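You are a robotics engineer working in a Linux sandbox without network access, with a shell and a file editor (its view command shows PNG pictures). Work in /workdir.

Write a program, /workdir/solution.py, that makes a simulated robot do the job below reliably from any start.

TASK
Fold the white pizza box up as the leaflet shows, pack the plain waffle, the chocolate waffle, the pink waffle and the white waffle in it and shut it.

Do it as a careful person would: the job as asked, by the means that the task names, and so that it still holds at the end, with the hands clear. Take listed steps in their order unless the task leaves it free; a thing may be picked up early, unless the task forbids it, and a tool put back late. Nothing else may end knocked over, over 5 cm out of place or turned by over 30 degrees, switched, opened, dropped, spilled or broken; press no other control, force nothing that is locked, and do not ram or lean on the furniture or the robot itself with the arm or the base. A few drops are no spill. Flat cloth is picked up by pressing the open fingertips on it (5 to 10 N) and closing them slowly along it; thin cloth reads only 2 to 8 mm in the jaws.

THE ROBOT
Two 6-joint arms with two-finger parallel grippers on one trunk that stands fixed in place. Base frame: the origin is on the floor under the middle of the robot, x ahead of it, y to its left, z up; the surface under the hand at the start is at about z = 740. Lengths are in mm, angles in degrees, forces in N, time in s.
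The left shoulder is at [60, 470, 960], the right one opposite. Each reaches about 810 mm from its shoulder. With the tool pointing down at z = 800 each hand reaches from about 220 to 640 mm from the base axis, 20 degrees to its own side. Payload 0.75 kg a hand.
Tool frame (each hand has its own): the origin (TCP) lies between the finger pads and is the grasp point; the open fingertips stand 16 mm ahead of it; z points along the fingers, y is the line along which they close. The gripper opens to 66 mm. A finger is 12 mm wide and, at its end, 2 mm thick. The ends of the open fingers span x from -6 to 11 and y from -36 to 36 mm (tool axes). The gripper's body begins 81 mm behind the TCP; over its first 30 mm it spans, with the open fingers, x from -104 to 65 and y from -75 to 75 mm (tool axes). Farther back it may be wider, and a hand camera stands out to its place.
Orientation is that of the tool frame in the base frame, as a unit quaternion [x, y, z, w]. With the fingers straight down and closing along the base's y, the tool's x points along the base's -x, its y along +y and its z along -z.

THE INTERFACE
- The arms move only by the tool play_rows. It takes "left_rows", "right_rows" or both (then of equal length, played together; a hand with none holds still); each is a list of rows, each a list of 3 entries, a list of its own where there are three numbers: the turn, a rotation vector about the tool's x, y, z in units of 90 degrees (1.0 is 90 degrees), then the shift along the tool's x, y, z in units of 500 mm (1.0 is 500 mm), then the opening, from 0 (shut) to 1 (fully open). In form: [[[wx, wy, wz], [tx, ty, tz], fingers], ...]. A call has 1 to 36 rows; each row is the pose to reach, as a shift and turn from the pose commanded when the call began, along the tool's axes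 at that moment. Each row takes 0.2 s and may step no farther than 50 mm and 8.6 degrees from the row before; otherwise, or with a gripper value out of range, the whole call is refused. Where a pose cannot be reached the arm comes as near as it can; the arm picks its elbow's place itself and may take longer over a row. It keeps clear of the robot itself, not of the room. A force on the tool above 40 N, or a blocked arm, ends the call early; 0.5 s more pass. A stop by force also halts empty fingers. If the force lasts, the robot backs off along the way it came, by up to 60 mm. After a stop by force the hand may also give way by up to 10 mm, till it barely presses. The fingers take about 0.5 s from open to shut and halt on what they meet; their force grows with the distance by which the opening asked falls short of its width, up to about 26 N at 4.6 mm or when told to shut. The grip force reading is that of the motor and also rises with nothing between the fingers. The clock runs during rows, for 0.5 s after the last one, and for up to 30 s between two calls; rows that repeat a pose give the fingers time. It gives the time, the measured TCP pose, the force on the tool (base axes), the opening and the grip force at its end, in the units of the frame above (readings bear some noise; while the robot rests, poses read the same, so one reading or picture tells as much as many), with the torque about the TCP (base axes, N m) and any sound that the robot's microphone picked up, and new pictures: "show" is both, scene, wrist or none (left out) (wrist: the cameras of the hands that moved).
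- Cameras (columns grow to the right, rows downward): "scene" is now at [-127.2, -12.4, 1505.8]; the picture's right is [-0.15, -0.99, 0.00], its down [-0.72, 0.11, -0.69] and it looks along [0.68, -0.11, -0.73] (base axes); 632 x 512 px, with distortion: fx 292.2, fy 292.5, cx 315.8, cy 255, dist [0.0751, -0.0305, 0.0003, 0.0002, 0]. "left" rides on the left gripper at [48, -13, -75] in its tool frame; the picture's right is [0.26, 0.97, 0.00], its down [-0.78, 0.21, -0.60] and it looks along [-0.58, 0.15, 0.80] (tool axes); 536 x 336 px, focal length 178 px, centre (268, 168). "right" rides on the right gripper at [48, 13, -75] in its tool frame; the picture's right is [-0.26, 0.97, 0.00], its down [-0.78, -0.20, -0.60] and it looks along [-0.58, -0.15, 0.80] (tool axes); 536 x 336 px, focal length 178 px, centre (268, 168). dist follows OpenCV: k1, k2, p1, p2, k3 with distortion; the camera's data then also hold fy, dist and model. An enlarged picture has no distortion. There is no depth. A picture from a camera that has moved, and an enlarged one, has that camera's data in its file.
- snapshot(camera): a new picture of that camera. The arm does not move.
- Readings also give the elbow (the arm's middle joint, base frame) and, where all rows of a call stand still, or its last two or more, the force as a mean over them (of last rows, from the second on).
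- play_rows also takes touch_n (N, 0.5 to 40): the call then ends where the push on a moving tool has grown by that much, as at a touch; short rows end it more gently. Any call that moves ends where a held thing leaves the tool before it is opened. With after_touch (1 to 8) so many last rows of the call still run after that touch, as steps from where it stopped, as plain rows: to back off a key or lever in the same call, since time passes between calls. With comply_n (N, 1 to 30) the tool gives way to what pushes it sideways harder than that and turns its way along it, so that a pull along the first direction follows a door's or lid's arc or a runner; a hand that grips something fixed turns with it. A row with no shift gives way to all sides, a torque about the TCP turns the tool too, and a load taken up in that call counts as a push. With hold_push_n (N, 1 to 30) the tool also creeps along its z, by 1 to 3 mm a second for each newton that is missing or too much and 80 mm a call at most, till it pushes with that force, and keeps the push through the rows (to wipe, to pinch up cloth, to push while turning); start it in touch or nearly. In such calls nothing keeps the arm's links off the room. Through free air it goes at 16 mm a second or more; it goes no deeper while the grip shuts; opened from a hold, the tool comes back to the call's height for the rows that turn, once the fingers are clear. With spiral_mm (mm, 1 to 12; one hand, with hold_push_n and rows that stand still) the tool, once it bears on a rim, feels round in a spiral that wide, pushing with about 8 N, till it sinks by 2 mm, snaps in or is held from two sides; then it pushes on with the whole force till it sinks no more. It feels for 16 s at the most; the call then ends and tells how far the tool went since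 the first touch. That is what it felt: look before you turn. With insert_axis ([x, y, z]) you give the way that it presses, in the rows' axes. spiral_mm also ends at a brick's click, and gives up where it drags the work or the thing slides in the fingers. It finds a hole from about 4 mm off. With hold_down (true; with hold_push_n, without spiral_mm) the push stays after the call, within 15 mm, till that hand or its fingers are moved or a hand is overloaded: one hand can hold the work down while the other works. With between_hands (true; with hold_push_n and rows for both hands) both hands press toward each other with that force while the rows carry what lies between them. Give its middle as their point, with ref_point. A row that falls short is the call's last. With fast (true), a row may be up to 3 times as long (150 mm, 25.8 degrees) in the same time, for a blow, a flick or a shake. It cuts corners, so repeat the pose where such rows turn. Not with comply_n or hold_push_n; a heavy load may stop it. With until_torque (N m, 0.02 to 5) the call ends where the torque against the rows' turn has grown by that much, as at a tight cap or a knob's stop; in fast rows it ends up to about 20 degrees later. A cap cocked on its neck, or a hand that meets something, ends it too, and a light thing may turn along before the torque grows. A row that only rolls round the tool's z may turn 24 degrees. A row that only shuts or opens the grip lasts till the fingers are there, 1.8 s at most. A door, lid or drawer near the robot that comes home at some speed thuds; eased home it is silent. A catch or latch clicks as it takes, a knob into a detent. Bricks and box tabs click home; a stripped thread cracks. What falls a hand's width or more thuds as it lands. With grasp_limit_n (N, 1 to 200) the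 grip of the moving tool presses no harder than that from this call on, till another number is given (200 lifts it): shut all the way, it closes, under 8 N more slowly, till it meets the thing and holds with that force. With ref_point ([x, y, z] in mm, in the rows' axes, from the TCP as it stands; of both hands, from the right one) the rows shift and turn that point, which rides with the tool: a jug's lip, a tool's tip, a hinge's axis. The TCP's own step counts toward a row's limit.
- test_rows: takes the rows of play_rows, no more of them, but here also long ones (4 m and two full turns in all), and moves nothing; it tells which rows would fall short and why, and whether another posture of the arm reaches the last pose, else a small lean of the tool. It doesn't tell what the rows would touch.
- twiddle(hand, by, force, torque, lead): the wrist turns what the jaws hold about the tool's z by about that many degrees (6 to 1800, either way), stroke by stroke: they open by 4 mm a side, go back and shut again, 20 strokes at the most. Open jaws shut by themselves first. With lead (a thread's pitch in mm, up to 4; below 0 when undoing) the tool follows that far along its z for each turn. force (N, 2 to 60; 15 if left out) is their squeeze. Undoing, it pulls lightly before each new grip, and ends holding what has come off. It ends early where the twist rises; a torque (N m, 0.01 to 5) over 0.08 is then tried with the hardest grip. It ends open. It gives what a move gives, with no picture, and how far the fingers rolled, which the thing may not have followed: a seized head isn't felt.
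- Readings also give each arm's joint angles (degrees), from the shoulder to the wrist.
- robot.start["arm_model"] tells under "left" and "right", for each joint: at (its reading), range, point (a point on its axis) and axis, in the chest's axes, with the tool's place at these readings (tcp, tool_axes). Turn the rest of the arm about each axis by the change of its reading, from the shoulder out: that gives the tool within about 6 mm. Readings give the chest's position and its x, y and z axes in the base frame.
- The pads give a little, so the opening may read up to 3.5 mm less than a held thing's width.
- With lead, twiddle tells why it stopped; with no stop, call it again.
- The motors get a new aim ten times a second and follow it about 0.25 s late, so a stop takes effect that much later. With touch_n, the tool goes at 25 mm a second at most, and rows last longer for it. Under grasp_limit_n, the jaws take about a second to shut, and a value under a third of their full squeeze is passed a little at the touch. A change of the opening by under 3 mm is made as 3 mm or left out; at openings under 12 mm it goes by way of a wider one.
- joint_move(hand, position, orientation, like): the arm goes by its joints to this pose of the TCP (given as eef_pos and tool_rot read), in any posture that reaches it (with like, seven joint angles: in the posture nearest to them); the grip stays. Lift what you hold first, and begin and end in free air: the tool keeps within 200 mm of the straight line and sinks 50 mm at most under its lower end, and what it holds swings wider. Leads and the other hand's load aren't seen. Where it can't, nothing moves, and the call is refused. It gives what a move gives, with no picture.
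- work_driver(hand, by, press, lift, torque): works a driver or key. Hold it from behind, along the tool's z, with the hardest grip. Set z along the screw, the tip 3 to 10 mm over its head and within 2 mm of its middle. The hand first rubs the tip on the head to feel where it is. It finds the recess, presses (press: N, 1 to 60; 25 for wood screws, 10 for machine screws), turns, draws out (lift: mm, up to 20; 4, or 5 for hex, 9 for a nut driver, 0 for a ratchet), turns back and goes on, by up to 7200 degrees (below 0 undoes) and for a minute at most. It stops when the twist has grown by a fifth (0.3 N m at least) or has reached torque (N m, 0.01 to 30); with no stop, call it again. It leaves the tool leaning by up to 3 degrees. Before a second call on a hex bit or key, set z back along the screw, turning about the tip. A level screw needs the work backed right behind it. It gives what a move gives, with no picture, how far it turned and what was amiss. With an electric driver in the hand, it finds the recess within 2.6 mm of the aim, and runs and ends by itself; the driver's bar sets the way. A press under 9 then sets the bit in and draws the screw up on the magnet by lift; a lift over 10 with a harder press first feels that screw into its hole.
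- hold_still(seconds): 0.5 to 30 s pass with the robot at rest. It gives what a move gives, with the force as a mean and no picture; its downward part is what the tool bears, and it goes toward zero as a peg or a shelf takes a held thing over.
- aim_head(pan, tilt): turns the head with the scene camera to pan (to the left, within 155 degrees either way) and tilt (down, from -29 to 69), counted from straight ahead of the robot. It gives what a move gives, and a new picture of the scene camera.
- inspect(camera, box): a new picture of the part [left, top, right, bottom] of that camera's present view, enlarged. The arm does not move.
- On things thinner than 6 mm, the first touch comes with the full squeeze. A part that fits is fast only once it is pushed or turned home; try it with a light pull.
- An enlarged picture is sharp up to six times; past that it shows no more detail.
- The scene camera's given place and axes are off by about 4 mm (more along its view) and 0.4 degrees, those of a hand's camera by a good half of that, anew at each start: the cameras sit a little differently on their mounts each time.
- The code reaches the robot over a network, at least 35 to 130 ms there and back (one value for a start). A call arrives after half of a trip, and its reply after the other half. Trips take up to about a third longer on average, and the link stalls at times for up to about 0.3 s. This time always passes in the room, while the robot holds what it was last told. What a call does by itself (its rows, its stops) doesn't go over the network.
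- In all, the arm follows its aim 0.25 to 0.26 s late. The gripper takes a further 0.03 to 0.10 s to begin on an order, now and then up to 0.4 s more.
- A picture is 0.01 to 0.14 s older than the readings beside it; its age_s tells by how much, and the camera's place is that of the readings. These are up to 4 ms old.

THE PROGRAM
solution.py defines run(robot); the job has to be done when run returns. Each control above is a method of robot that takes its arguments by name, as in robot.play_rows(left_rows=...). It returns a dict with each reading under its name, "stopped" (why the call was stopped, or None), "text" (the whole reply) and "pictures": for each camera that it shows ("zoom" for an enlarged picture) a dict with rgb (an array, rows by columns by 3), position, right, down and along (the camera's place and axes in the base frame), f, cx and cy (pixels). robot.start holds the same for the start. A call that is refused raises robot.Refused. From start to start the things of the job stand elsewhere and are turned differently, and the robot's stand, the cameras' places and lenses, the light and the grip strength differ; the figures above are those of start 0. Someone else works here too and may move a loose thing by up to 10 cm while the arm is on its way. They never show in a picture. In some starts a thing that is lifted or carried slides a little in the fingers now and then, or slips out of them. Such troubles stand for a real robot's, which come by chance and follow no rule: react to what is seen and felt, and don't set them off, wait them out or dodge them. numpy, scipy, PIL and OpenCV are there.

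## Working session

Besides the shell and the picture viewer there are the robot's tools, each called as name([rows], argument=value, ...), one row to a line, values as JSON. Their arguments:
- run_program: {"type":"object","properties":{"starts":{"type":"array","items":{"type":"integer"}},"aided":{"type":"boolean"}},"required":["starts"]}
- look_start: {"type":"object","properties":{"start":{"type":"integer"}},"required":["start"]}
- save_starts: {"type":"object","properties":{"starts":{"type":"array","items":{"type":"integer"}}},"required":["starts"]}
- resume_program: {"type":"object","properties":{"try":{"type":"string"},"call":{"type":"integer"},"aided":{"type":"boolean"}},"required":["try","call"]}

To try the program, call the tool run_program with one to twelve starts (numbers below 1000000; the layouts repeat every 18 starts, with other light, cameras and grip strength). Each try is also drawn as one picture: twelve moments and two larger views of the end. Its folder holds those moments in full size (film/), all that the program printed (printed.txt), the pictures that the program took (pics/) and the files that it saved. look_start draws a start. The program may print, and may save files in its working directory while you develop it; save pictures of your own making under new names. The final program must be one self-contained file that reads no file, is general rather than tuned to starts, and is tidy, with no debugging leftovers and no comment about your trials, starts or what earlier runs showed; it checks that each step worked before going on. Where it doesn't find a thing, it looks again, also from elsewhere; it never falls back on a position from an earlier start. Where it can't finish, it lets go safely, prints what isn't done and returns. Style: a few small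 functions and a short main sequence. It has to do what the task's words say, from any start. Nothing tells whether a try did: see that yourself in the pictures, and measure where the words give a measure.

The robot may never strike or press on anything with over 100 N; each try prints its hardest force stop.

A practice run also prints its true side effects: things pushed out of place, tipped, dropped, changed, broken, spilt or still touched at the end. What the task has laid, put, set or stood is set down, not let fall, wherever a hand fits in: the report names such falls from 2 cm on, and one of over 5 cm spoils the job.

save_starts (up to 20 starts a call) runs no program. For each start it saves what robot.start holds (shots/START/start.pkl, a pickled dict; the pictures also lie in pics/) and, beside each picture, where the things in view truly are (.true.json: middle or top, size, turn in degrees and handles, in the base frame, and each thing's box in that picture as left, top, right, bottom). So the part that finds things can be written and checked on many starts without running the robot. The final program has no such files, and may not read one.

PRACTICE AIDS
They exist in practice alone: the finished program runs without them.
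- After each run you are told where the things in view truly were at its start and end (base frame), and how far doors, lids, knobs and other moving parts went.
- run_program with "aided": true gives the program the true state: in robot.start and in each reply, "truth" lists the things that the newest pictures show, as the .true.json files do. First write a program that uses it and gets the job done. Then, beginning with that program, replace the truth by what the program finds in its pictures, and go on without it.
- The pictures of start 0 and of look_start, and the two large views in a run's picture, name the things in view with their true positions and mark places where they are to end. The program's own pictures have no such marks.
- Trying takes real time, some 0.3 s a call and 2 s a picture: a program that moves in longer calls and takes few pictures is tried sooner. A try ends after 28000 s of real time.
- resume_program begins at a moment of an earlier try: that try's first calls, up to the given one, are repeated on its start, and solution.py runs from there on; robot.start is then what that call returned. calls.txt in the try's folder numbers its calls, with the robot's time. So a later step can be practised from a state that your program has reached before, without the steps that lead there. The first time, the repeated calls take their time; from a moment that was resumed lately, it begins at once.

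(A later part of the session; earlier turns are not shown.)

```bash
cd /workdir; cat src/08_*.py src/09_*.py
```

```text
# ---------------------------------------------------------------- basic moves

NEAR, FAR = 435, 385    # how far ahead the box stands for work on its near and on its far half
PACKING = (370, -62)


def come_down(rig, arm, p, R, width, height=65):
    """Brings the hand from its own side over a pose and lowers it there, the last millimetres slowly."""
    height = max(height, rig.ceiling - p[2])
    rig.jump(arm, arm.above(p, R, height + 55, 60), R)
    rig.move(arm, (arm.above(p, R, height, 0), R, width), (), (p + 8 * UP,), pace=14)
    rig.move(arm, (p + UP,), (p,), pace=3)


def rise(rig, arm):
    p, R, *_ = arm.aim
    height = max(65, rig.ceiling - p[2])
    rig.move(arm, (None, None, None, FREE), (p + 5 * UP,), (arm.above(p, R, 65, 0),), (arm.above(p, R, height, 0),),
             (arm.above(p, R, height + 40, 50),), pace=20)


def press(rig, arm, force):
    """Pushes down with about this force; the joints' friction adds a few newtons to the reading."""
    push = max(0.5 * force, -arm.aim[3][2])
    for _ in range(3):
        rig.move(arm, (None, None, None, -push * UP), (), pace=2)
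        if arm.lag()[2] > 12:
            raise Trouble("there is nothing under the fingers")
        missing = force + 4 - arm.force[2]
        if abs(missing) < 3:
            break
        push = np.clip(push + 0.8 * missing, 0.2 * force, 1.4 * force)


def carry(rig, paths, most=6):
    """Leads the hands through steps against a springy load, pushing harder where they lag; backs out of a jam."""
    extra, held = dict.fromkeys(paths, FREE), {arm: arm.aim for arm in rig.arms}
    for first in range(1, max(map(len, paths.values())) + 3, 3):
        part = {arm: [path[min(k, len(path) - 1)] for k in range(first, first + 3)] for arm, path in paths.items()}
        part = {arm: [(p, R, width, push + extra[arm]) for p, R, width, push in part[arm]] for arm in paths}
        try:
            rig.play({arm: arm.steps(*part[arm], pace=12) for arm in paths})
            if max(np.hypot(*arm.force[:2]) for arm in paths) > 21:
                raise Trouble("the card has jammed")
        except Slip:
            rig.play({arm: arm.steps(part[arm][-1] if arm in paths else held[arm], pace=12) for arm in rig.arms})
        except Trouble:
            rig.play({arm: arm.steps(*[(*step[:3], FREE) for step in path[:first][::-1]], pace=12) for arm, path in paths.items()})
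            raise
        for arm in paths:
            extra[arm] = capped(extra[arm] + 0.6 * arm.lacking(), most)


def let_go(rig):
    """Takes the hands off the work, back along their fingers, and parks them."""
    for arm in sorted(rig.arms, key=lambda arm: -arm.width):
        p, R = arm.pose()
        if p[2] < TABLE + 200:
            with suppress(Trouble):
                rig.move(arm, (p, R, None, FREE))
                for width in (min(arm.width + 14, OPEN), OPEN) if arm.width > 1 else ():
                    rig.grip(arm, width)
            with suppress(Trouble):
                rig.move(arm, (p - 30 * R[:, 2], R), pace=10)
            with suppress(Trouble):
                rise(rig, arm)
    with suppress(Trouble):
        park(rig)


def achieve(rig, box, goal, done, act, guesses=(), tries=4):
    """Acts and looks until the goal is seen to be met; `act` is told how often it has been tried."""
    for tried in range(tries):
        if done():
            return
        try:
            act(tried)
        except Trouble:
            let_go(rig)
        look(rig, box, guesses)
    if not done():
        raise Trouble(f"could not {goal}")


def standing(box):
    return [name for name in ("left side", "right side", "front") if box.folds[name] > 66]


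def tow(rig, box, goal):
    """Takes a standing wall between the fingers and draws the box by it to a goal (x, y, yaw, tilt of the floor)."""
    change = vec(*(goal[:2] - box.pose[:2]), wrap(goal[2] - box.pose[2]), goal[3] - box.folds["floor"])
    count = int(max(np.abs(change * (1, 1, 2.5, 4)).max() / 10, 1)) + 1
    stages = [box.changed(["floor"], change * t) for t in np.linspace(0, 1, count)]

    def poses(name, along, aside, finger, stages):
        for stage in stages:
            crease, out, up = stage.crease(name, along)
            yield crease + 36 * up - 3 * (name == "front") * out, turn(out, aside) @ attitude(-up, finger * out)

    def cost(arm, name, along, aside, finger):
        first, *others, last = poses(name, along, aside, finger, stages[:-1:5] + stages[-1:])
        return (awkwardness(arm, [(*first, 46), *others, (*last, 32)]) + 0.3 * abs(aside) + 0.2 * abs(along)
                + 3 * min(box.folds[name] - 85, 0) + 2 * abs(change[3]) * (name != "front"))
    arm, *stance = easiest(product(rig.arms, standing(box), (0, 30, -30), range(-40, 41, 10), (-1, 1)), cost)
    path, (_, out, up) = list(poses(*stance, stages)), box.crease(stance[0])
    over = path[0][0] + 42 * polar(box.folds[stance[0]])[0] * out
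    come_down(rig, arm, over + 35 * up, path[0][1], 38, 30)
    rig.move(arm, (over,), (), pace=6)
    rig.move(arm, (*path[0], 0), (), (), (), grasp_limit_n=200)
    if not 0.8 < arm.width < 12:
        raise Trouble("the wall is not between the fingers")
    try:
        rig.move(arm, *path, (), pace=10)
    finally:
        p, R = arm.pose()
        box.pose = stages[np.argmin([np.linalg.norm(p - at) + np.linalg.norm(spin_of(R.T @ S)) for at, S in path])].pose
    rig.grip(arm, 32)
    rig.move(arm, (path[-1][0] + 35 * stages[-1].way(UP),), pace=10)
    rise(rig, arm)


def bring(rig, box, goal, tries=4):
    def there():
        return np.all(np.abs(vec(*(goal[:2] - box.pose[:2]), wrap(goal[2] - box.pose[2]), goal[3] - box.folds["floor"])) < (18, 18, 6, 10))
    achieve(rig, box, "move the box", lambda: there() or not standing(box), lambda _: tow(rig, box, goal), tries=tries)


def lid_is_left(box):
    return box.way(Y)[1] > 0


def station(rig, box, name):
    """Where the arms can best work on a panel, with all the card clear of the waffles."""
    far = name == "flap" or name.startswith("right" if lid_is_left(box) else "left")
    ahead = FAR if far else NEAR - 15 * (name == "liner")
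    if not lid_is_left(box):
        aside = max(125, rig.clear + 328)
        pose = ahead, aside, 180 + 0.4 * (aside - 120) * (name == "liner")
    elif box.folds["front"] > 80:
        pose = ahead, max(PACKING[1], rig.clear + 95), 0
    else:
        pose = ahead - 30, max(20, rig.clear + 197), 0
    return vec(*pose, box.rests()[-1].folds["floor"])


def to_station(rig, box, name):
    with suppress(Trouble):
        bring(rig, box, station(rig, box, name), 2)


# ---------------------------------------------------------------- folding a panel

# A panel's length; where along its crease it may be pinched, and where pushed; the angles that it is carried through
# and the fingertip's distance from the crease at each; how stiff it is; how long it is held; the least it must keep.
Fold = namedtuple("Fold", "length grips places angles radii strength dwell enough")
FOLDS = {
    "side": Fold(50.5, (0, 30, -30, 55, -55), (45, -45), (5, 9, 48, 90, 150), (53, 45.5, 44.5, 43, 38), 1, 10, 77),
    "ear": Fold(None, (), (0,), (-70, -38, 90, 155), (49, 49, 45, 44), 0.4, 0.5, 75),
    "liner": Fold(48, (0,), (), (), (), None, None, None),
    "wing": Fold(42, (0, 15, -15), (0, 20, -20), (5, 9, 48, 90, 170), (44.5, 37, 36, 35, 32), 1, 2, 86),
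    "flap": Fold(41, (0, 15, -15), (0, 20, -20), (5, 9, 48, 90, 122), (43.5, 36, 35, 34, 31), 1, 2, 56),
}
FLOOR_SPOTS = [(0, 30, 0), (0, -30, 0), (0, 62, 0), (0, -62, 0), (40, 50, 0), (-40, 50, 0), (40, -50, 0), (-40, -50, 0)]
LID_SPOTS = [(0, 200, 0), (0, 170, 0), (30, 200, 0), (-30, 200, 0)]
# the hand's tilt, with its outer finger just clear of the table; its grip; its push inward, which keeps that finger on the edge
PINCHES = [(-2.4, 15, 5), (-2.4, 17, 8), (-2.7, 13, 6)]


def fold_of(name):
    return FOLDS[name.split()[-1]]


def pinching(box, name, along, lean, finger, tilt, inset, width, clear=0):
    """The pose of a hand whose inner fingertip stands just inside a panel's crease."""
    crease, out, _ = box.crease(name, along)
    R = turn(np.cross(out, UP), tilt) @ turn(out, lean) @ attitude(-UP, finger * out)
    return crease - inset * out + (CARD / 2 + clear + droop(R)) * UP - R @ fingertip(-finger, width), R


def plan_pinch(rig, box, name, tried=0):
    """The cost, the arm and its stance for a pinch; after misses other places along the crease are preferred."""
    fold, card, wide = fold_of(name), box.rims(), min(fold_of(name).length + 17, OPEN)

    def cost(arm, along, lean, finger):
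        poses = [(*pinching(box, name, along, lean, finger, tilt, 5, wide), wide) for tilt in (-3, 15, 30, 38, 46)]
        rank = (fold.grips.index(along) - tried // 2) % len(fold.grips)
        return abs(lean - (0, 10, -10, 0)[tried // 3]) + 3 * rank + awkwardness(arm, poses, card, room=25)
    return cheapest((cost(*choice), *choice) for choice in product(rig.arms, fold.grips, range(-30, 31, 5), (-1, 1)))


def pinch_up(rig, box, name, tried):
    """One fingertip pins the card just inside a flat panel's crease, the other meets the panel's edge and takes it up."""
    arm, *stance = feasible(plan_pinch(rig, box, name, tried))
    level, squeeze, shove = PINCHES[tried % 3]
    if box.folds[name] > 5 and tried % 4 < 3:
        level = -1
    length, inward = fold_of(name).length, -shove * box.crease(name)[1]
    wide = min(length + 17, OPEN)
    inset = wide - length - 5.5
    hand = lambda tilt, width, clear=0: pinching(box, name, *stance, tilt, inset, width, clear)
    come_down(rig, arm, *hand(level, wide), wide)
    press(rig, arm, 24)
    down = arm.aim[3]
    rig.move(arm, (*hand(level, length + inset - 3), length + inset - 3, down + inward))
    rig.grip(arm, 0, squeeze)
    if arm.width < length - 2:
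        raise Trouble("the finger has missed the edge")
    push = lambda tilt: down * np.interp(tilt, (25, 46), (1, 0.6)) + inward * np.interp(tilt, (8, 20), (1, 0))
    with suppress(Slip):
        rig.move(arm, *[(*hand(tilt, arm.width - tilt / 10), 0, push(tilt))
                        for tilt in np.r_[level + 2, level + 5, np.linspace(7, 46, 9)]], pace=45)
    p, R = arm.pose()
    rig.move(arm, (p, R, arm.width + 1, FREE), (p + 4 * UP,), (p + 10 * UP, R, wide), hand(0, wide, 14), pace=12, grasp_limit_n=200)
    rise(rig, arm)


def lift(rig, box, name, least=15):
    """Breaks a flat panel's crease, so that a finger gets under it."""
    def act(tried):
        to_station(rig, box, name)
        pinch_up(rig, box.on_lid(), name, tried)
    achieve(rig, box, f"get the {name} off the table", lambda: box.folds[name] > least, act,
            [{name: angle} for angle in range(0, 44, 4)], 10)


def plan_sweep(rig, box, name):
    """The cost of sweeping a panel round, the arm for it with its steps, and the other hand's pose."""
    fold, box = fold_of(name), box.on_lid()
    spots = box.point(LID_SPOTS, "lid") if PANELS[name][0] == "lid" else box.point(FLOOR_SPOTS)
    first = max(fold.angles[0], box.folds[name] - 34) if "ear" in name else fold.angles[0]
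    course = np.r_[first, np.linspace(first + 4, fold.angles[-1], int((fold.angles[-1] - first) / 8) + 1)]
    reach = np.interp(course, fold.angles, fold.radii)
    climb = np.interp(course, (-5, 60), (-7, 8)) * ("ear" in name)    # rubbing upward keeps an ear's corner off the floor

    def option(arm, along):
        crease, out, up = box.crease(name, along)
        spokes = [c * out + s * up for c, s in zip(*polar(course))]
        fronts = [c * up - s * out for c, s in zip(*polar(course))]
        points = [crease + r * spoke - 3.5 * front + z * UP for r, spoke, front, z in zip(reach, spokes, fronts, climb)]
        level = lambda v: unit(v * (1, 1, 0) + 1e-3 * out)
        behind = [[10 * level(-front), level(spoke) * np.interp(angle, (30, 90), (25, 0)) * ("ear" in name)]
                  for angle, spoke, front in zip(course, spokes, fronts)]
        cost, poses = approach(arm, box, points, behind)
        if cost > 200:
            return (cost,)
        more, pinning = pin(rig.other(arm), box, spots, bulk_along(arm, poses))
        pushes = [front * fold.strength * (1.3 * max(angle, 0) + 29) / r for front, angle, r in zip(fronts, course, reach)]
        return cost + more + 3 * fold.places.index(along), arm, [(*pose, 0, push) for pose, push in zip(poses, pushes)], pinning
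    return cheapest(option(*choice) for choice in product(rig.arms, fold.places))


def sweep(rig, box, name):
    """One hand pins the box, the other comes from behind a panel and carries it well past its place."""
    arm, path, pinning = feasible(plan_sweep(rig, box, name))
    other = rig.other(arm)
    come_down(rig, other, *pinning, 0)
    press(rig, other, 20)
    come_down(rig, arm, *path[0][:2], 0)
    rig.move(arm, path[1][:2], (), pace=4)
    carry(rig, {arm: path[1:]})
    rig.call("hold_still", seconds=fold_of(name).dwell)
    rig.move(arm, *[(p, R, 0, FREE) for p, R, *_ in path[-2:len(path) // 3:-2]], pace=12)
    rise(rig, arm)
    rise(rig, other)


def outcomes(name):
    """How a panel may stand after a sweep, which also bends back the ears that hang on it."""
    ears = riders(name)[1:]
    return [{name: angle} | dict.fromkeys(ears, -bent) for angle in range(-48 * ("ear" in name), 120, 4)
            for bent in range(0, 1 + 48 * bool(ears and angle > 50), 12)]


def fold_in(rig, box, name):
    def act(tried):
        if tried and "ear" not in name:
            with suppress(Trouble):
                lift(rig, box, name, min(15 + 3 * tried, 21))
        to_station(rig, box, name)
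        sweep(rig, box, name)
    achieve(rig, box, f"fold the {name}", lambda: box.folds[name] > fold_of(name).enough, act, outcomes(name))


# ---------------------------------------------------------------- the front wall

# steps; y and z of the inner fingertip; the hand's lean and opening; its push, and the slope of the liner that takes it
ROLL = course_of([(0, -189, 5, 34, 0, 0, 20), (2, -177, 7, 35, 0, 0, 20), (5, -165, 26, 40, 0, 0.7, 40),
                  (8, -148, 45, 38, 0, 1.2, 65), (11, -127, 61, 36, 0, 1.7, 90), (14, -105, 70, 35, 0, 2.2, 115),
                  (17, -84, 73, 34, 0, 2.7, 135), (21, -80, 73, 36, 66, 3, 135), (24, -78, 73, 50, 60, 3, 135),
                  (27, -70, 72, 48, 42, 3.5, 140), (30, -59, 68, 42, 35, 4, 155), (33, -52, 58, 24, 35, 4.5, 180),
                  (36, -50, 48, 14, 33, 5, 180), (39, -52, 38, 6, 31, 6, 180), (42, -55, 28, 2, 28, 7, 170),
                  (45, -59, 20, 0, 24, 7, 165), (48, -62, 13, 0, 20, 4, 160), (54, -72, 12, 0, 8.5, 0, 160)])
LOOSE = [{"front": front, "ledge": ledge, "liner": liner} for front in range(0, 70, 4) for ledge, liner in
         [(0, 0), (0, 10)] + [(10, liner) for liner in range(10, 76, 8)] + [(30, 60), (30, 68), (50, 56), (50, 64)]]


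def plan_ridge(arm, box, along, other):
    """The cost and the pose of pressing on the front wall, with the fingers' end level and as far as may be across it."""
    card, ridge = box.rims(), box.point((along, -76, 56.5))
    poses = [tip_at(ridge, leaning(*each)) for each in product(range(0, 360, 6), range(14, 51, 6), (-90, 90))]
    return cheapest((awkwardness(arm, [(p, R)], card, other, 36) + 40 * abs(R[:, 0] @ box.way(X)) + 20 * abs(R[2, 1]), (p, R))
                    for p, R in poses)


def plan_roll(rig, box):
    """The cost of rolling the front wall, the arm for it with its steps, and the other hand's pose on the ridge."""
    def steps(along, aside, finger):
        for y, z, lean, width, push, slope in ROLL:
            R = turn(box.way(Y), aside) @ turn(box.way(X), lean) @ attitude(-UP, finger * box.way(Y))
            tip = box.point((along, y, max(z, CARD + droop(R))))
            yield tip - R @ fingertip(finger, width), R, width, push * box.way(vec(0, *polar(slope)[::-1]))

    def option(along):
        cost, arm, *stance = cheapest((abs(aside) + awkwardness(arm, list(steps(along, aside, finger))[::3]), arm, aside, finger)
                                      for arm, aside, finger in product(rig.arms, range(-30, 31, 10), (-1, 1)))
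        if cost > 200:
            return (cost,)
        path = list(steps(along, *stance))
        more, pressing = plan_ridge(rig.other(arm), box.folded(**LOCKED), -85 * np.sign(along), bulk_along(arm, path[-1:]))
        return cost + more, arm, path, pressing
    return cheapest(map(option, (-22, 22)))


def roll_over(rig, box, arm, path):
    """One finger carries the liner up and over, the other stands the front wall up from outside; they end pinching both."""
    other = rig.other(arm)
    pinning, = feasible(pin(other, box, box.point([(0, 20, 0), (0, 40, 0), (0, 60, 0)]), bulk_along(arm, path)))
    come_down(rig, other, *pinning, 0)
    press(rig, other, 20)
    come_down(rig, arm, *path[0][:3])
    carry(rig, {arm: path[:-6]}, 8)
    rig.move(arm, *path[-6:], (None, None, 0), (), pace=12, grasp_limit_n=200)
    for _ in range(3):
        if arm.width > 12:    # the tabs drag on the floor
            rig.move(arm, (arm.aim[0] + 3 * UP, None, arm.width + 3), (None, None, 0), (), ())
    if not 5 < arm.width < 12:
        raise Trouble("the front wall has not rolled over")
    rise(rig, other)


def click_tabs(rig, box, arm, p, R):
    """The other hand presses on the ridge of the pinched wall, and the pinch is eased until the tabs find their slots."""
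    other, inward = rig.other(arm), box.way(Y)
    rig.jump(other, other.above(*other.aim[:2], 30, 80), other.aim[1])
    come_down(rig, other, p + 10 * UP, R, 0, 40)
    for offset in (0.5, -2, 3, -1):
        ridge = p + inward * (offset + (arm.tip() - box.point((0, -76, 0))) @ inward)
        rig.move(other, (ridge + 10 * UP,), (ridge + 6 * UP,), (), pace=3)
        ridge += inward * (other.lag() @ inward)
        rig.move(other, (ridge + 6 * UP,), (ridge + 2 * UP,), pace=2)
        for force in (7, 14, 19, 24):
            rig.move(other, (ridge - force / 10 * UP, None, None, -force * UP), (), pace=2)
            for width in (11, 0) if force > 10 else ():
                if not rig.clicks:
                    rig.grip(arm, width)
            if rig.clicks or other.lag()[2] > 8:
                break
        rig.move(other, (ridge, None, None, FREE), (ridge + 10 * UP,), pace=3)
        if rig.clicks:
            break
    rise(rig, other)


def lock_front(rig, box):
    def ready():
        """Sides that lean out would hold the ears up in the liner's way."""
        return min(box.folds["left side"], box.folds["right side"]) > 82 and plan_roll(rig, box)[0] < 100

    def act(tried):
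        if box.folds["front"] < 8:
            box.folds["liner"] *= not tried    # after a miss it is safer to take it for flat
            lift(rig, box, "liner")
        to_station(rig, box, "liner")
        with suppress(Trouble):
            achieve(rig, box, "square the sides", ready, lambda _: tow(rig, box, station(rig, box, "liner")), tries=2)
        arm, path, pressing = feasible(plan_roll(rig, box))
        rig.clicks = 0
        roll_over(rig, box, arm, path)
        if not rig.clicks:
            click_tabs(rig, box, arm, *pressing)
        rig.move(arm, (None, None, 30) if rig.clicks else (arm.aim[0] - 10 * box.way(Y), None, OPEN), (), (), (), ())
        rise(rig, arm)
    achieve(rig, box, "lock the front wall", lambda: rig.clicks > 0 and box.folds["front"] > 80, act, [LOCKED] + LOOSE, 6)
```

```bash
cd /workdir; cat src/01_*.py src/02_*.py src/03_*.py src/04_*.py
```

```text
"""Folds the pizza box as its leaflet shows, packs the four waffles and shuts the lid.

Lengths are in mm, angles in degrees, forces in N. The box frame has its origin on the table under the
middle of the box's floor, x across the box and y from the front wall toward the lid.
"""
import copy
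from collections import namedtuple
from contextlib import suppress
from itertools import cycle, product

import cv2
import numpy as np
from scipy.ndimage import gaussian_filter, map_coordinates
from scipy.optimize import least_squares
from scipy.spatial.transform import Rotation

TABLE = 740.0
CARD = 3.0
PLATFORM = np.array([180.0, 833.0])    # the front and the top of the robot's own body
X, Y, UP = np.eye(3)


class Trouble(Exception):
    """A step that could not be finished."""


class Slip(Trouble):
    """What lay between the fingers has left them."""


# ---------------------------------------------------------------- geometry

def vec(*values):
    return np.array(values, float)


def unit(v):
    return np.asarray(v, float) / np.linalg.norm(v, axis=-1, keepdims=True)


def capped(v, most):
    return v * min(1, most / (np.linalg.norm(v) + 1e-9))


def spin(degrees):
    return Rotation.from_rotvec(degrees, degrees=True).as_matrix()


def spin_of(R):
    return Rotation.from_matrix(R).as_rotvec(degrees=True)


def turn(axis, degrees):
    (x, y, z), c, s = axis, np.cos(np.radians(degrees)), np.sin(np.radians(degrees))
    return c * np.eye(3) + s * np.array([[0, -z, y], [z, 0, -x], [-y, x, 0]]) + (1 - c) * np.outer(axis, axis)


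def wrap(degrees):
    return (degrees + 180) % 360 - 180


def polar(degrees):
    return np.cos(np.radians(degrees)), np.sin(np.radians(degrees))


def bearing(v):
    return np.degrees(np.arctan2(v[1], v[0]))


def attitude(along, closing):
    """The tool orientation whose fingers point `along` and close as nearly as may be along `closing`."""
    z = unit(along)
    y = unit(closing - np.dot(closing, z) * z)
    return np.column_stack([np.cross(y, z), y, z])


def leaning(toward, lean, roll=0):
    """Fingers leaning from straight down toward a bearing, closing across it but for the roll."""
    return turn(UP, toward) @ turn(Y, 180 - lean) @ turn(UP, roll)


def course_of(table):
    """A table whose first column counts steps, filled in step by step."""
    table = np.array(table, float)
    return np.column_stack([np.interp(np.arange(table[-1, 0] + 1), table[:, 0], part) for part in table.T[1:]])
# ---------------------------------------------------------------- cameras

class View:
    """A picture with its camera."""

    def __init__(self, picture):
        self.rgb = picture["rgb"]
        self.place = vec(*picture["position"])
        self.axes = np.column_stack([picture[k] for k in ("right", "down", "along")])
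        self.focal = vec(picture["f"], picture.get("fy", picture["f"]))
        self.centre = vec(picture["cx"], picture["cy"])
        self.bend = (0, 0) if picture.get("dist") is None else picture["dist"][:2]
        self.size = vec(*self.rgb.shape[1::-1])
        self.light = gaussian_filter(np.log(self.rgb[..., 2] + 15.0), 0.7)
        self.paleness = self.light - 0.6 * gaussian_filter(np.log(self.rgb[..., 0] + 15.0), 0.7)

    def seen_from(self, place, axes):
        other = copy.copy(self)
        other.place, other.axes = place, axes
        return other

    def nudged(self, by):
        return self.seen_from(self.place + by[:3], spin(by[3:]) @ self.axes)

    def pixel(self, points):
        d = (points - self.place) @ self.axes
        xy = d[..., :2] / np.maximum(d[..., 2:], 1)
        r2 = (xy ** 2).sum(-1, keepdims=True)
        return xy * (1 + self.bend[0] * r2 + self.bend[1] * r2 ** 2) * self.focal + self.centre

    def shows(self, pixels, margin=3):
        return ((pixels > margin) & (pixels < self.size - 1 - margin)).all(-1)

    def from_above(self, xs, ys, z):
        """The picture laid out on the level plane at height z, rows along xs and columns along ys."""
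        grid = np.stack(np.broadcast_arrays(xs[:, None], ys[None], z), -1)
        return cv2.remap(self.rgb, self.pixel(grid).astype(np.float32), None, cv2.INTER_LINEAR)

    def normals(self, points, along, outward):
        """Where points of edges lie in the picture, and the way across each edge there."""
        at = self.pixel(points)
        tangent = unit(self.pixel(points + 0.5 * along) - at + 1e-9)
        across = tangent[:, ::-1] * [1, -1]
        side = np.sign(((self.pixel(points + 0.5 * outward) - at) * across).sum(1, keepdims=True))
        return at, across * side

    def edges(self, at, across, reach, image=None):
        """The nearby places where the picture falls from light to dark, and which of them were found."""
        steps = np.linspace(-reach, reach, 33)
        line = at[:, None] + across[:, None] * steps[:, None]
        image = self.light if image is None else image
        drop = sample(image, line - 0.8 * across[:, None]) - sample(image, line + 0.8 * across[:, None])
        lit = np.exp(sample(self.light, line - 2 * across[:, None]))
        best = (drop * lit ** 1.5).argmax(1)
        each = np.arange(len(at))
        return line[each, best], (drop[each, best] > 0.04) & (best > 0) & (best < 32) & self.shows(at)


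def sample(image, pixels):
    return map_coordinates(image, [pixels[..., 1], pixels[..., 0]], order=1, mode="nearest")


def misses(view, points, found, across):
    return ((view.pixel(points) - found) * across).sum(1)


# ---------------------------------------------------------------- the flat blank

HALF_OUTLINE = [(42, -183.5), (44, -186.7), (74, -186.7), (76, -183.5), (101.5, -183.5), (104, -135.5), (104, -129),
                (108, -129), (110, -135.4), (145, -135.4), (155, -115.4), (155, -75.7), (157, -75.7), (157, 75.7),
                (155, 75.7), (155, 113), (145, 133), (110, 133), (102.4, 136), (110, 137), (120, 143), (132, 158),
                (144.5, 182), (144.5, 254), (102.4, 270), (102.4, 277.2), (97.5, 277.2), (86, 317.8)]
OUTLINE = np.array(HALF_OUTLINE + [(-x, y) for x, y in HALF_OUTLINE[::-1]])
SLOTS = [np.array([(a, -74.7), (a, -70), (b, -70), (b, -74.7)]) for a, b in ((41, 77), (-77, -41))]


def rim(polygon, step=5.0):
    """Points along a polygon's longer edges, with the directions along the edge and out of the polygon."""
    points, along = [], []
    for a, b in zip(polygon, np.roll(polygon, -1, 0)):
        length = np.linalg.norm(b - a)
        for t in np.arange(2.5, length - 2.4, step) if length > 4.5 else ():
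            points.append((*(a + (b - a) * t / length), CARD))
            along.append((*(b - a) / length, 0))
    return np.array(points), np.array(along), np.cross(along, UP)


BLANK_RIM = [np.concatenate(part) for part in zip(rim(OUTLINE), *(rim(slot, 3) for slot in SLOTS))]


def placed(pose, points):
    """Box-frame points in the base frame, for a pose (x, y, yaw) of the box."""
    return np.asarray(points, float) @ turn(UP, pose[2]).T + vec(pose[0], pose[1], TABLE)


def rim_at(pose):
    R = turn(UP, pose[2]).T
    return placed(pose, BLANK_RIM[0]), BLANK_RIM[1] @ R, BLANK_RIM[2] @ R


def rough_blank(view):
    """The pose at which the blank's outline best matches a pale patch on the table."""
    cell = 3.0
    xs, ys = np.arange(-130, 1000, cell), np.arange(-560, 720, cell)
    blue = view.from_above(xs, ys, TABLE + CARD)[..., 2].astype(np.float32)
    middle = blue[(xs > 260) & (xs < 580)][:, (ys > -200) & (ys < 380)]
    card = np.percentile(middle, 85)
    paleness = np.clip((blue / card - 0.72) / 0.2, 0, 1).astype(np.float32)
    best = (-1, None)
    for yaw in range(0, 360, 3):
        shape = np.zeros((240, 240), np.uint8)
        corners = OUTLINE @ turn(UP, yaw)[:2, :2].T / cell + 120
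        cv2.fillPoly(shape, [np.round(corners[:, ::-1] * 16).astype(np.int32)], 1, shift=4)
        inside = (shape - cv2.erode(shape, np.ones((9, 9)))).astype(np.float32)
        outside = (cv2.dilate(shape, np.ones((9, 9))) - shape).astype(np.float32)
        score = cv2.matchTemplate(paleness, inside / inside.sum() - outside / outside.sum(), cv2.TM_CCORR)
        row, column = np.unravel_index(score.argmax(), score.shape)
        if score.max() > best[0]:
            best = (score.max(), vec(xs[row + 120], ys[column + 120], yaw))
    return best[1]


def fit_rim(view, pose, reaches):
    """The pose that lays the blank's outline on the picture's edges."""
    for reach in reaches:
        at, across = view.normals(*rim_at(pose))
        found, ok = view.edges(at, across, reach)
        if ok.any():
            pose = least_squares(lambda p: misses(view, placed(p, BLANK_RIM[0][ok]), found[ok], across[ok]), pose,
                                 loss="cauchy", f_scale=max(0.5, reach / 5)).x
    return pose


# ---------------------------------------------------------------- the arms

FLANGE = np.array([[0, 0, 1.0], [0, 1, 0], [-1, 0, 0]])
STIFFNESS = vec(2.0, 5.5, 4.0, 0.7, 2.7, 0.5) * 1000 * np.radians(1)    # of the joints, N mm per square degree
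OPEN = 66.0
FREE = np.zeros(3)


def fingertip(finger=0, width=0.0):
    """The middle of a finger's end in the tool frame; finger is -1 or 1, or 0 for both when shut."""
    return vec(2.5, finger * width / 2, 14.8)


def droop(R):
    """How far the lowest corner of a finger's end lies under that end's middle."""
    return 5 * abs(R[2, 0]) + 1.2 * abs(R[2, 1])


def strides(a, b):
    """How many rows it takes from one pose to another."""
    return int(max(np.linalg.norm(b[0] - a[0]) / 45, np.linalg.norm(spin_of(a[1].T @ b[1])) / 8)) + 1


def between(a, b, t):
    return a[0] + t * (b[0] - a[0]), a[1] @ spin(t * spin_of(a[1].T @ b[1])), b[2]


class Arm:
    """One arm. Its motors' joint angles give the true pose once `error` is known."""

    def __init__(self, name, start):
        self.name = name
        self.side = 1 if name == "right" else -1
        self.shoulder = vec(60, -470 * self.side, 960)
        self.error = np.zeros(18)    # joint offsets; shift and tilt of the shoulder; shift and turn of the camera
        self.caution = 0    # further room to leave to the robot's body
        self.read(start)
        self.told = self.motor_pose(self.q)
        self.aim = (*self.pose(), self.width, FREE)
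        camera, (p, R) = View(start["pictures"][name]), self.told
        self.mount = R.T @ (camera.place - p), R.T @ camera.axes

    def read(self, reply):
        get = lambda key: reply[f"{self.name}_{key}"]
        angles = np.delete(get("joint angles"), 2)
        q = self.motor_joints(vec(*get("eef_pos")), Rotation.from_quat(get("tool_rot")).as_matrix(), angles)
        self.q = angles if q is None else q
        self.force, self.width = vec(*get("ft_force")), min(max(get("gripper_width"), 0), OPEN)

    def motor_pose(self, q):
        upper = turn(UP, self.side * q[0]) @ turn(Y, q[1])
        fore = upper @ turn(Y, q[2] - 90)
        R = fore @ turn(X, self.side * q[3]) @ turn(Y, q[4]) @ turn(X, self.side * q[5]) @ FLANGE
        return self.shoulder + upper @ vec(60, 0, 300) + 300 * fore[:, 0] + 200 * R[:, 2], R

    def motor_joints(self, p, R, like):
        wrist = p - 200 * R[:, 2] - self.shoulder
        span, upper, fore = np.linalg.norm(wrist), np.hypot(60, 300), 300
        if span > upper + fore - 1:
            return None
        rise = bearing((np.hypot(*wrist[:2]), wrist[2]))
        corner = lambda a, b: np.degrees(np.arccos((a * a + span * span - b * b) / (2 * a * span)))
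        lift, pitch = bearing((60, 300)) - rise - corner(upper, fore), corner(fore, upper) - rise
        M = (turn(UP, bearing(wrist)) @ turn(Y, pitch)).T @ R @ FLANGE.T
        bend = np.degrees(np.arccos(np.clip(M[0, 0], -1, 1)))
        twist, roll = self.side * bearing((-M[2, 0], M[1, 0])), self.side * bearing((M[0, 2], M[0, 1]))
        arm = self.side * bearing(wrist), lift, pitch + 90 - lift
        both = vec(*arm, twist, bend, roll), vec(*arm, wrap(twist + 180), -bend, wrap(roll + 180))
        return min(both, key=lambda q: np.abs(q - like)[3:5].sum())

    def pose(self, q=None, error=None):
        """The true pose of the tool at these motor angles."""
        e = self.error if error is None else error
        p, R = self.motor_pose((self.q if q is None else q) + e[:6])
        tilt = spin(e[9:12])
        return self.shoulder + e[6:9] + tilt @ (p - self.shoulder), tilt @ R

    def joints(self, p, R, like=vec(0, 0, 90, 0, 60, 0)):
        """The motor angles for a true pose, or None where the arm cannot take it."""
        back = spin(self.error[9:12]).T
        q = self.motor_joints(self.shoulder + back @ (p - self.shoulder - self.error[6:9]), back @ R, like)
        if q is None or q[1] > 68 or q[2] < 20 or q[4] > 122 or np.abs(q[[3, 5]]).max() > 168:
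            return None
        return q - self.error[:6]

    def camera(self, view, q=None, error=None):
        """A picture of the hand's camera, seen from where that camera truly is."""
        e = self.error if error is None else error
        p, R = self.pose(q, e)
        return view.seen_from(p + R @ (self.mount[0] + e[12:15]), R @ self.mount[1] @ spin(e[15:]))

    def yielding(self, q):
        """How far each joint sags under the arm's weight, and the play that its friction leaves."""
        fore = turn(Y, q[1] + q[2] - 90)
        hand = 1.025 * (fore @ turn(X, q[3]) @ turn(Y, q[4]))[0, 0]
        elbow = 4.25 * fore[0, 0] + hand
        shoulder = elbow + 7.0 * np.sin(np.radians(q[1] + 11.3))
        return (vec(0, 0.125 * shoulder + 0.042, 0.251 * elbow - 0.572, 0, 0.11 * hand, 0),
                vec(0.122, 0.261 + 0.066 * shoulder, 0.729 - 0.082 * elbow, 0.17, 0.19, 0.156))

    def levers(self, q):
        """How far the fingertips go for a degree of each joint."""
        tips = np.array([p + R @ fingertip() for p, R in map(self.motor_pose, q + np.eye(7, 6) * 0.1)])
        return (tips[:6] - tips[6]) / 0.1

    def bracing(self, q, push):
        """How far beyond these angles the joints have to be asked for the fingertips to give this push."""
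        return self.levers(q) @ push / STIFFNESS if push.any() else 0

    def above(self, p, R, height, inward):
        """A place that high over p and at least that far toward the shoulder, where the hand can be turned so."""
        for back in range(inward, 200, 10):
            place = p + height * UP + back * unit((self.shoulder - p) * (0.6, 1, 0))
            q = self.joints(place, R)
            if q is not None and q[2] > 30:
                return place
        raise Trouble(f"the {self.name} arm cannot reach over {p.round()}")

    def tip(self):
        p, R = self.pose()
        return p + R @ fingertip()

    def lag(self):
        return self.aim[0] + self.aim[1] @ fingertip() - self.tip()

    def lacking(self):
        """The further push that would make up for the fingertips' lag."""
        levers = self.levers(self.q)
        return np.linalg.solve(levers.T @ (levers / STIFFNESS[:, None]), self.lag())

    def orders(self, steps):
        """The poses to ask of the motors for these true poses: each beyond the joints' sag and play."""
        q = self.q
        sag, play = self.yielding(q)
        asked = self.motor_joints(*self.told, q)
        lead = np.clip((asked + sag - q) / play, -1, 1) if asked is not None else 0
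        orders = []
        for p, R, width, push in steps:
            before, q = q, self.joints(p, R, q)
            if q is None:
                raise Trouble(f"the {self.name} arm cannot reach {p.round()}")
            sag, play = self.yielding(q)
            q = q + self.bracing(q, push)
            lead = np.clip(lead + (q - before) / 0.12, -1, 1)
            relief = np.interp(-push[2], (8, 20), (1, 0.5))    # pushing down takes the weight off the gears
            orders.append((*self.motor_pose(q - sag + relief * lead * play), width))
        return orders

    def rows(self, orders):
        p0, R0 = self.told
        return [[(spin_of(R0.T @ R) / 90).tolist(), (R0.T @ (p - p0) / 500).tolist(), width / OPEN] for p, R, width in orders]

    def steps(self, *waypoints, pace=25):
        """Waypoints (place, orientation, opening, push; None keeps it) cut into steps of `pace` mm at the most."""
        steps, last = [], self.aim
        for waypoint in waypoints:
            goal = [old if new is None else new for old, new in zip(last, (*waypoint, None, None, None, None))]
            swing = spin_of(last[1].T @ goal[1])
            count = int(max(np.linalg.norm(goal[0] - last[0]) / pace, np.linalg.norm(swing) / min(5, pace),
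                            np.linalg.norm(goal[3] - last[3]) / 8) + 0.999)
            width = last[2] if last[2] > 0 else min(self.width, goal[2])
            for t in np.arange(1, max(count, 1) + 1) / max(count, 1):
                steps.append((last[0] + t * (goal[0] - last[0]), last[1] @ spin(t * swing),
                              float(width + t * (goal[2] - width)), last[3] + t * (goal[3] - last[3])))
            last = goal
        return steps


class Rig:
    """The robot with its two arms and its head."""

    def __init__(self, robot):
        self.robot = robot
        self.arms = self.left, self.right = Arm("left", robot.start), Arm("right", robot.start)
        self.scene = View(robot.start["pictures"]["scene"])
        self.head_error = np.zeros((2, 3))    # shift and turn of the scene camera, in its own axes
        self.white = np.ones(3)    # the colour of the card in this light
        self.clear = -np.inf    # the y from which the table is free of waffles
        self.ceiling = TABLE    # the height from which hands pass over the card
        self.clicks = 0

    def other(self, arm):
        return self.left if arm is self.right else self.right

    def call(self, control, **arguments):
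        try:
            reply = getattr(self.robot, control)(**arguments)
        except self.robot.Refused as refusal:
            raise Trouble(str(refusal)) from None
        for arm in self.arms if "left_eef_pos" in reply else ():
            arm.read(reply)
        self.clicks += reply.get("heard", "").count("click")
        return reply

    def check(self, reply):
        """After a stop the motors hold the arms where they are."""
        if reply["stopped"] or "out of reach" in reply["text"]:
            for arm in self.arms:
                arm.told, arm.aim = arm.motor_pose(arm.q - arm.yielding(arm.q)[0]), (*arm.pose(), arm.aim[2], FREE)
                arm.caution = min(arm.caution + 4 * ("robot's body" in reply["text"]), 12)
            reason = reply["stopped"] or "a pose is out of reach"
            raise (Slip if "left the tool" in reason else Trouble)(reason)

    def jump(self, arm, p, R):
        """Goes through free air by the joints."""
        q = arm.joints(p, R)
        if q is None:
            raise Trouble(f"the {arm.name} arm cannot reach {p.round()}")
        told = arm.motor_pose(q - arm.yielding(q)[0])
        reply = self.call("joint_move", hand=arm.name, position=told[0].tolist(),
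                          orientation=Rotation.from_matrix(told[1]).as_quat().tolist(), like=np.insert(q, 2, 0).tolist())
        arm.told, arm.aim = told, (p, R, arm.aim[2], FREE)
        self.check(reply)

    def play(self, paths, **options):
        """Plays the steps of one arm or both."""
        length = max(map(len, paths.values()))
        paths = {arm: (path + path[-1:] * length)[:length] for arm, path in paths.items()}
        orders = {arm: [(*arm.told, 0)] + arm.orders(path) for arm, path in paths.items()}
        cuts = [max(strides(*each[k:k + 2]) for each in orders.values()) for k in range(length)]
        ticks = [(k, (n + 1) / count) for k, count in enumerate(cuts) for n in range(count)]
        for first in range(0, len(ticks), 36):
            part = ticks[first:first + 36]
            asked = {arm: [between(*each[k:k + 2], t) for k, t in part] for arm, each in orders.items()}
            reply = self.call("play_rows", **{arm.name + "_rows": arm.rows(each) for arm, each in asked.items()}, **options)
            for arm, path in paths.items():
                arm.told, arm.aim = asked[arm][-1][:2], path[part[-1][0]]
            self.check(reply)

    def move(self, arm, *waypoints, pace=25, **options):
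        self.play({arm: arm.steps(*waypoints, pace=pace)}, **options)

    def grip(self, arm, width, force=200):
        """Moves the fingers alone."""
        reply = self.call("play_rows", **{arm.name + "_rows": [[[0, 0, 0], [0, 0, 0], width / OPEN]] * 2}, grasp_limit_n=force)
        arm.aim = (*arm.aim[:2], width, arm.aim[3])
        self.check(reply)

    def glance(self, arm):
        return arm.camera(View(self.call("snapshot", camera=arm.name)["pictures"][arm.name]))

    def face(self, pan, tilt):
        self.scene = View(self.call("aim_head", pan=pan, tilt=tilt)["pictures"]["scene"])

    def zoom(self, points, margin=8):
        """An enlarged scene picture that holds these points."""
        pixels = self.scene.pixel(np.asarray(points))
        box = np.r_[np.maximum(pixels.min(0) - margin, 0), np.minimum(pixels.max(0) + margin, self.scene.size)]
        view = View(self.call("inspect", camera="scene", box=[int(v) for v in box])["pictures"]["zoom"])
        return view.nudged((self.head_error @ self.scene.axes.T).ravel())
```

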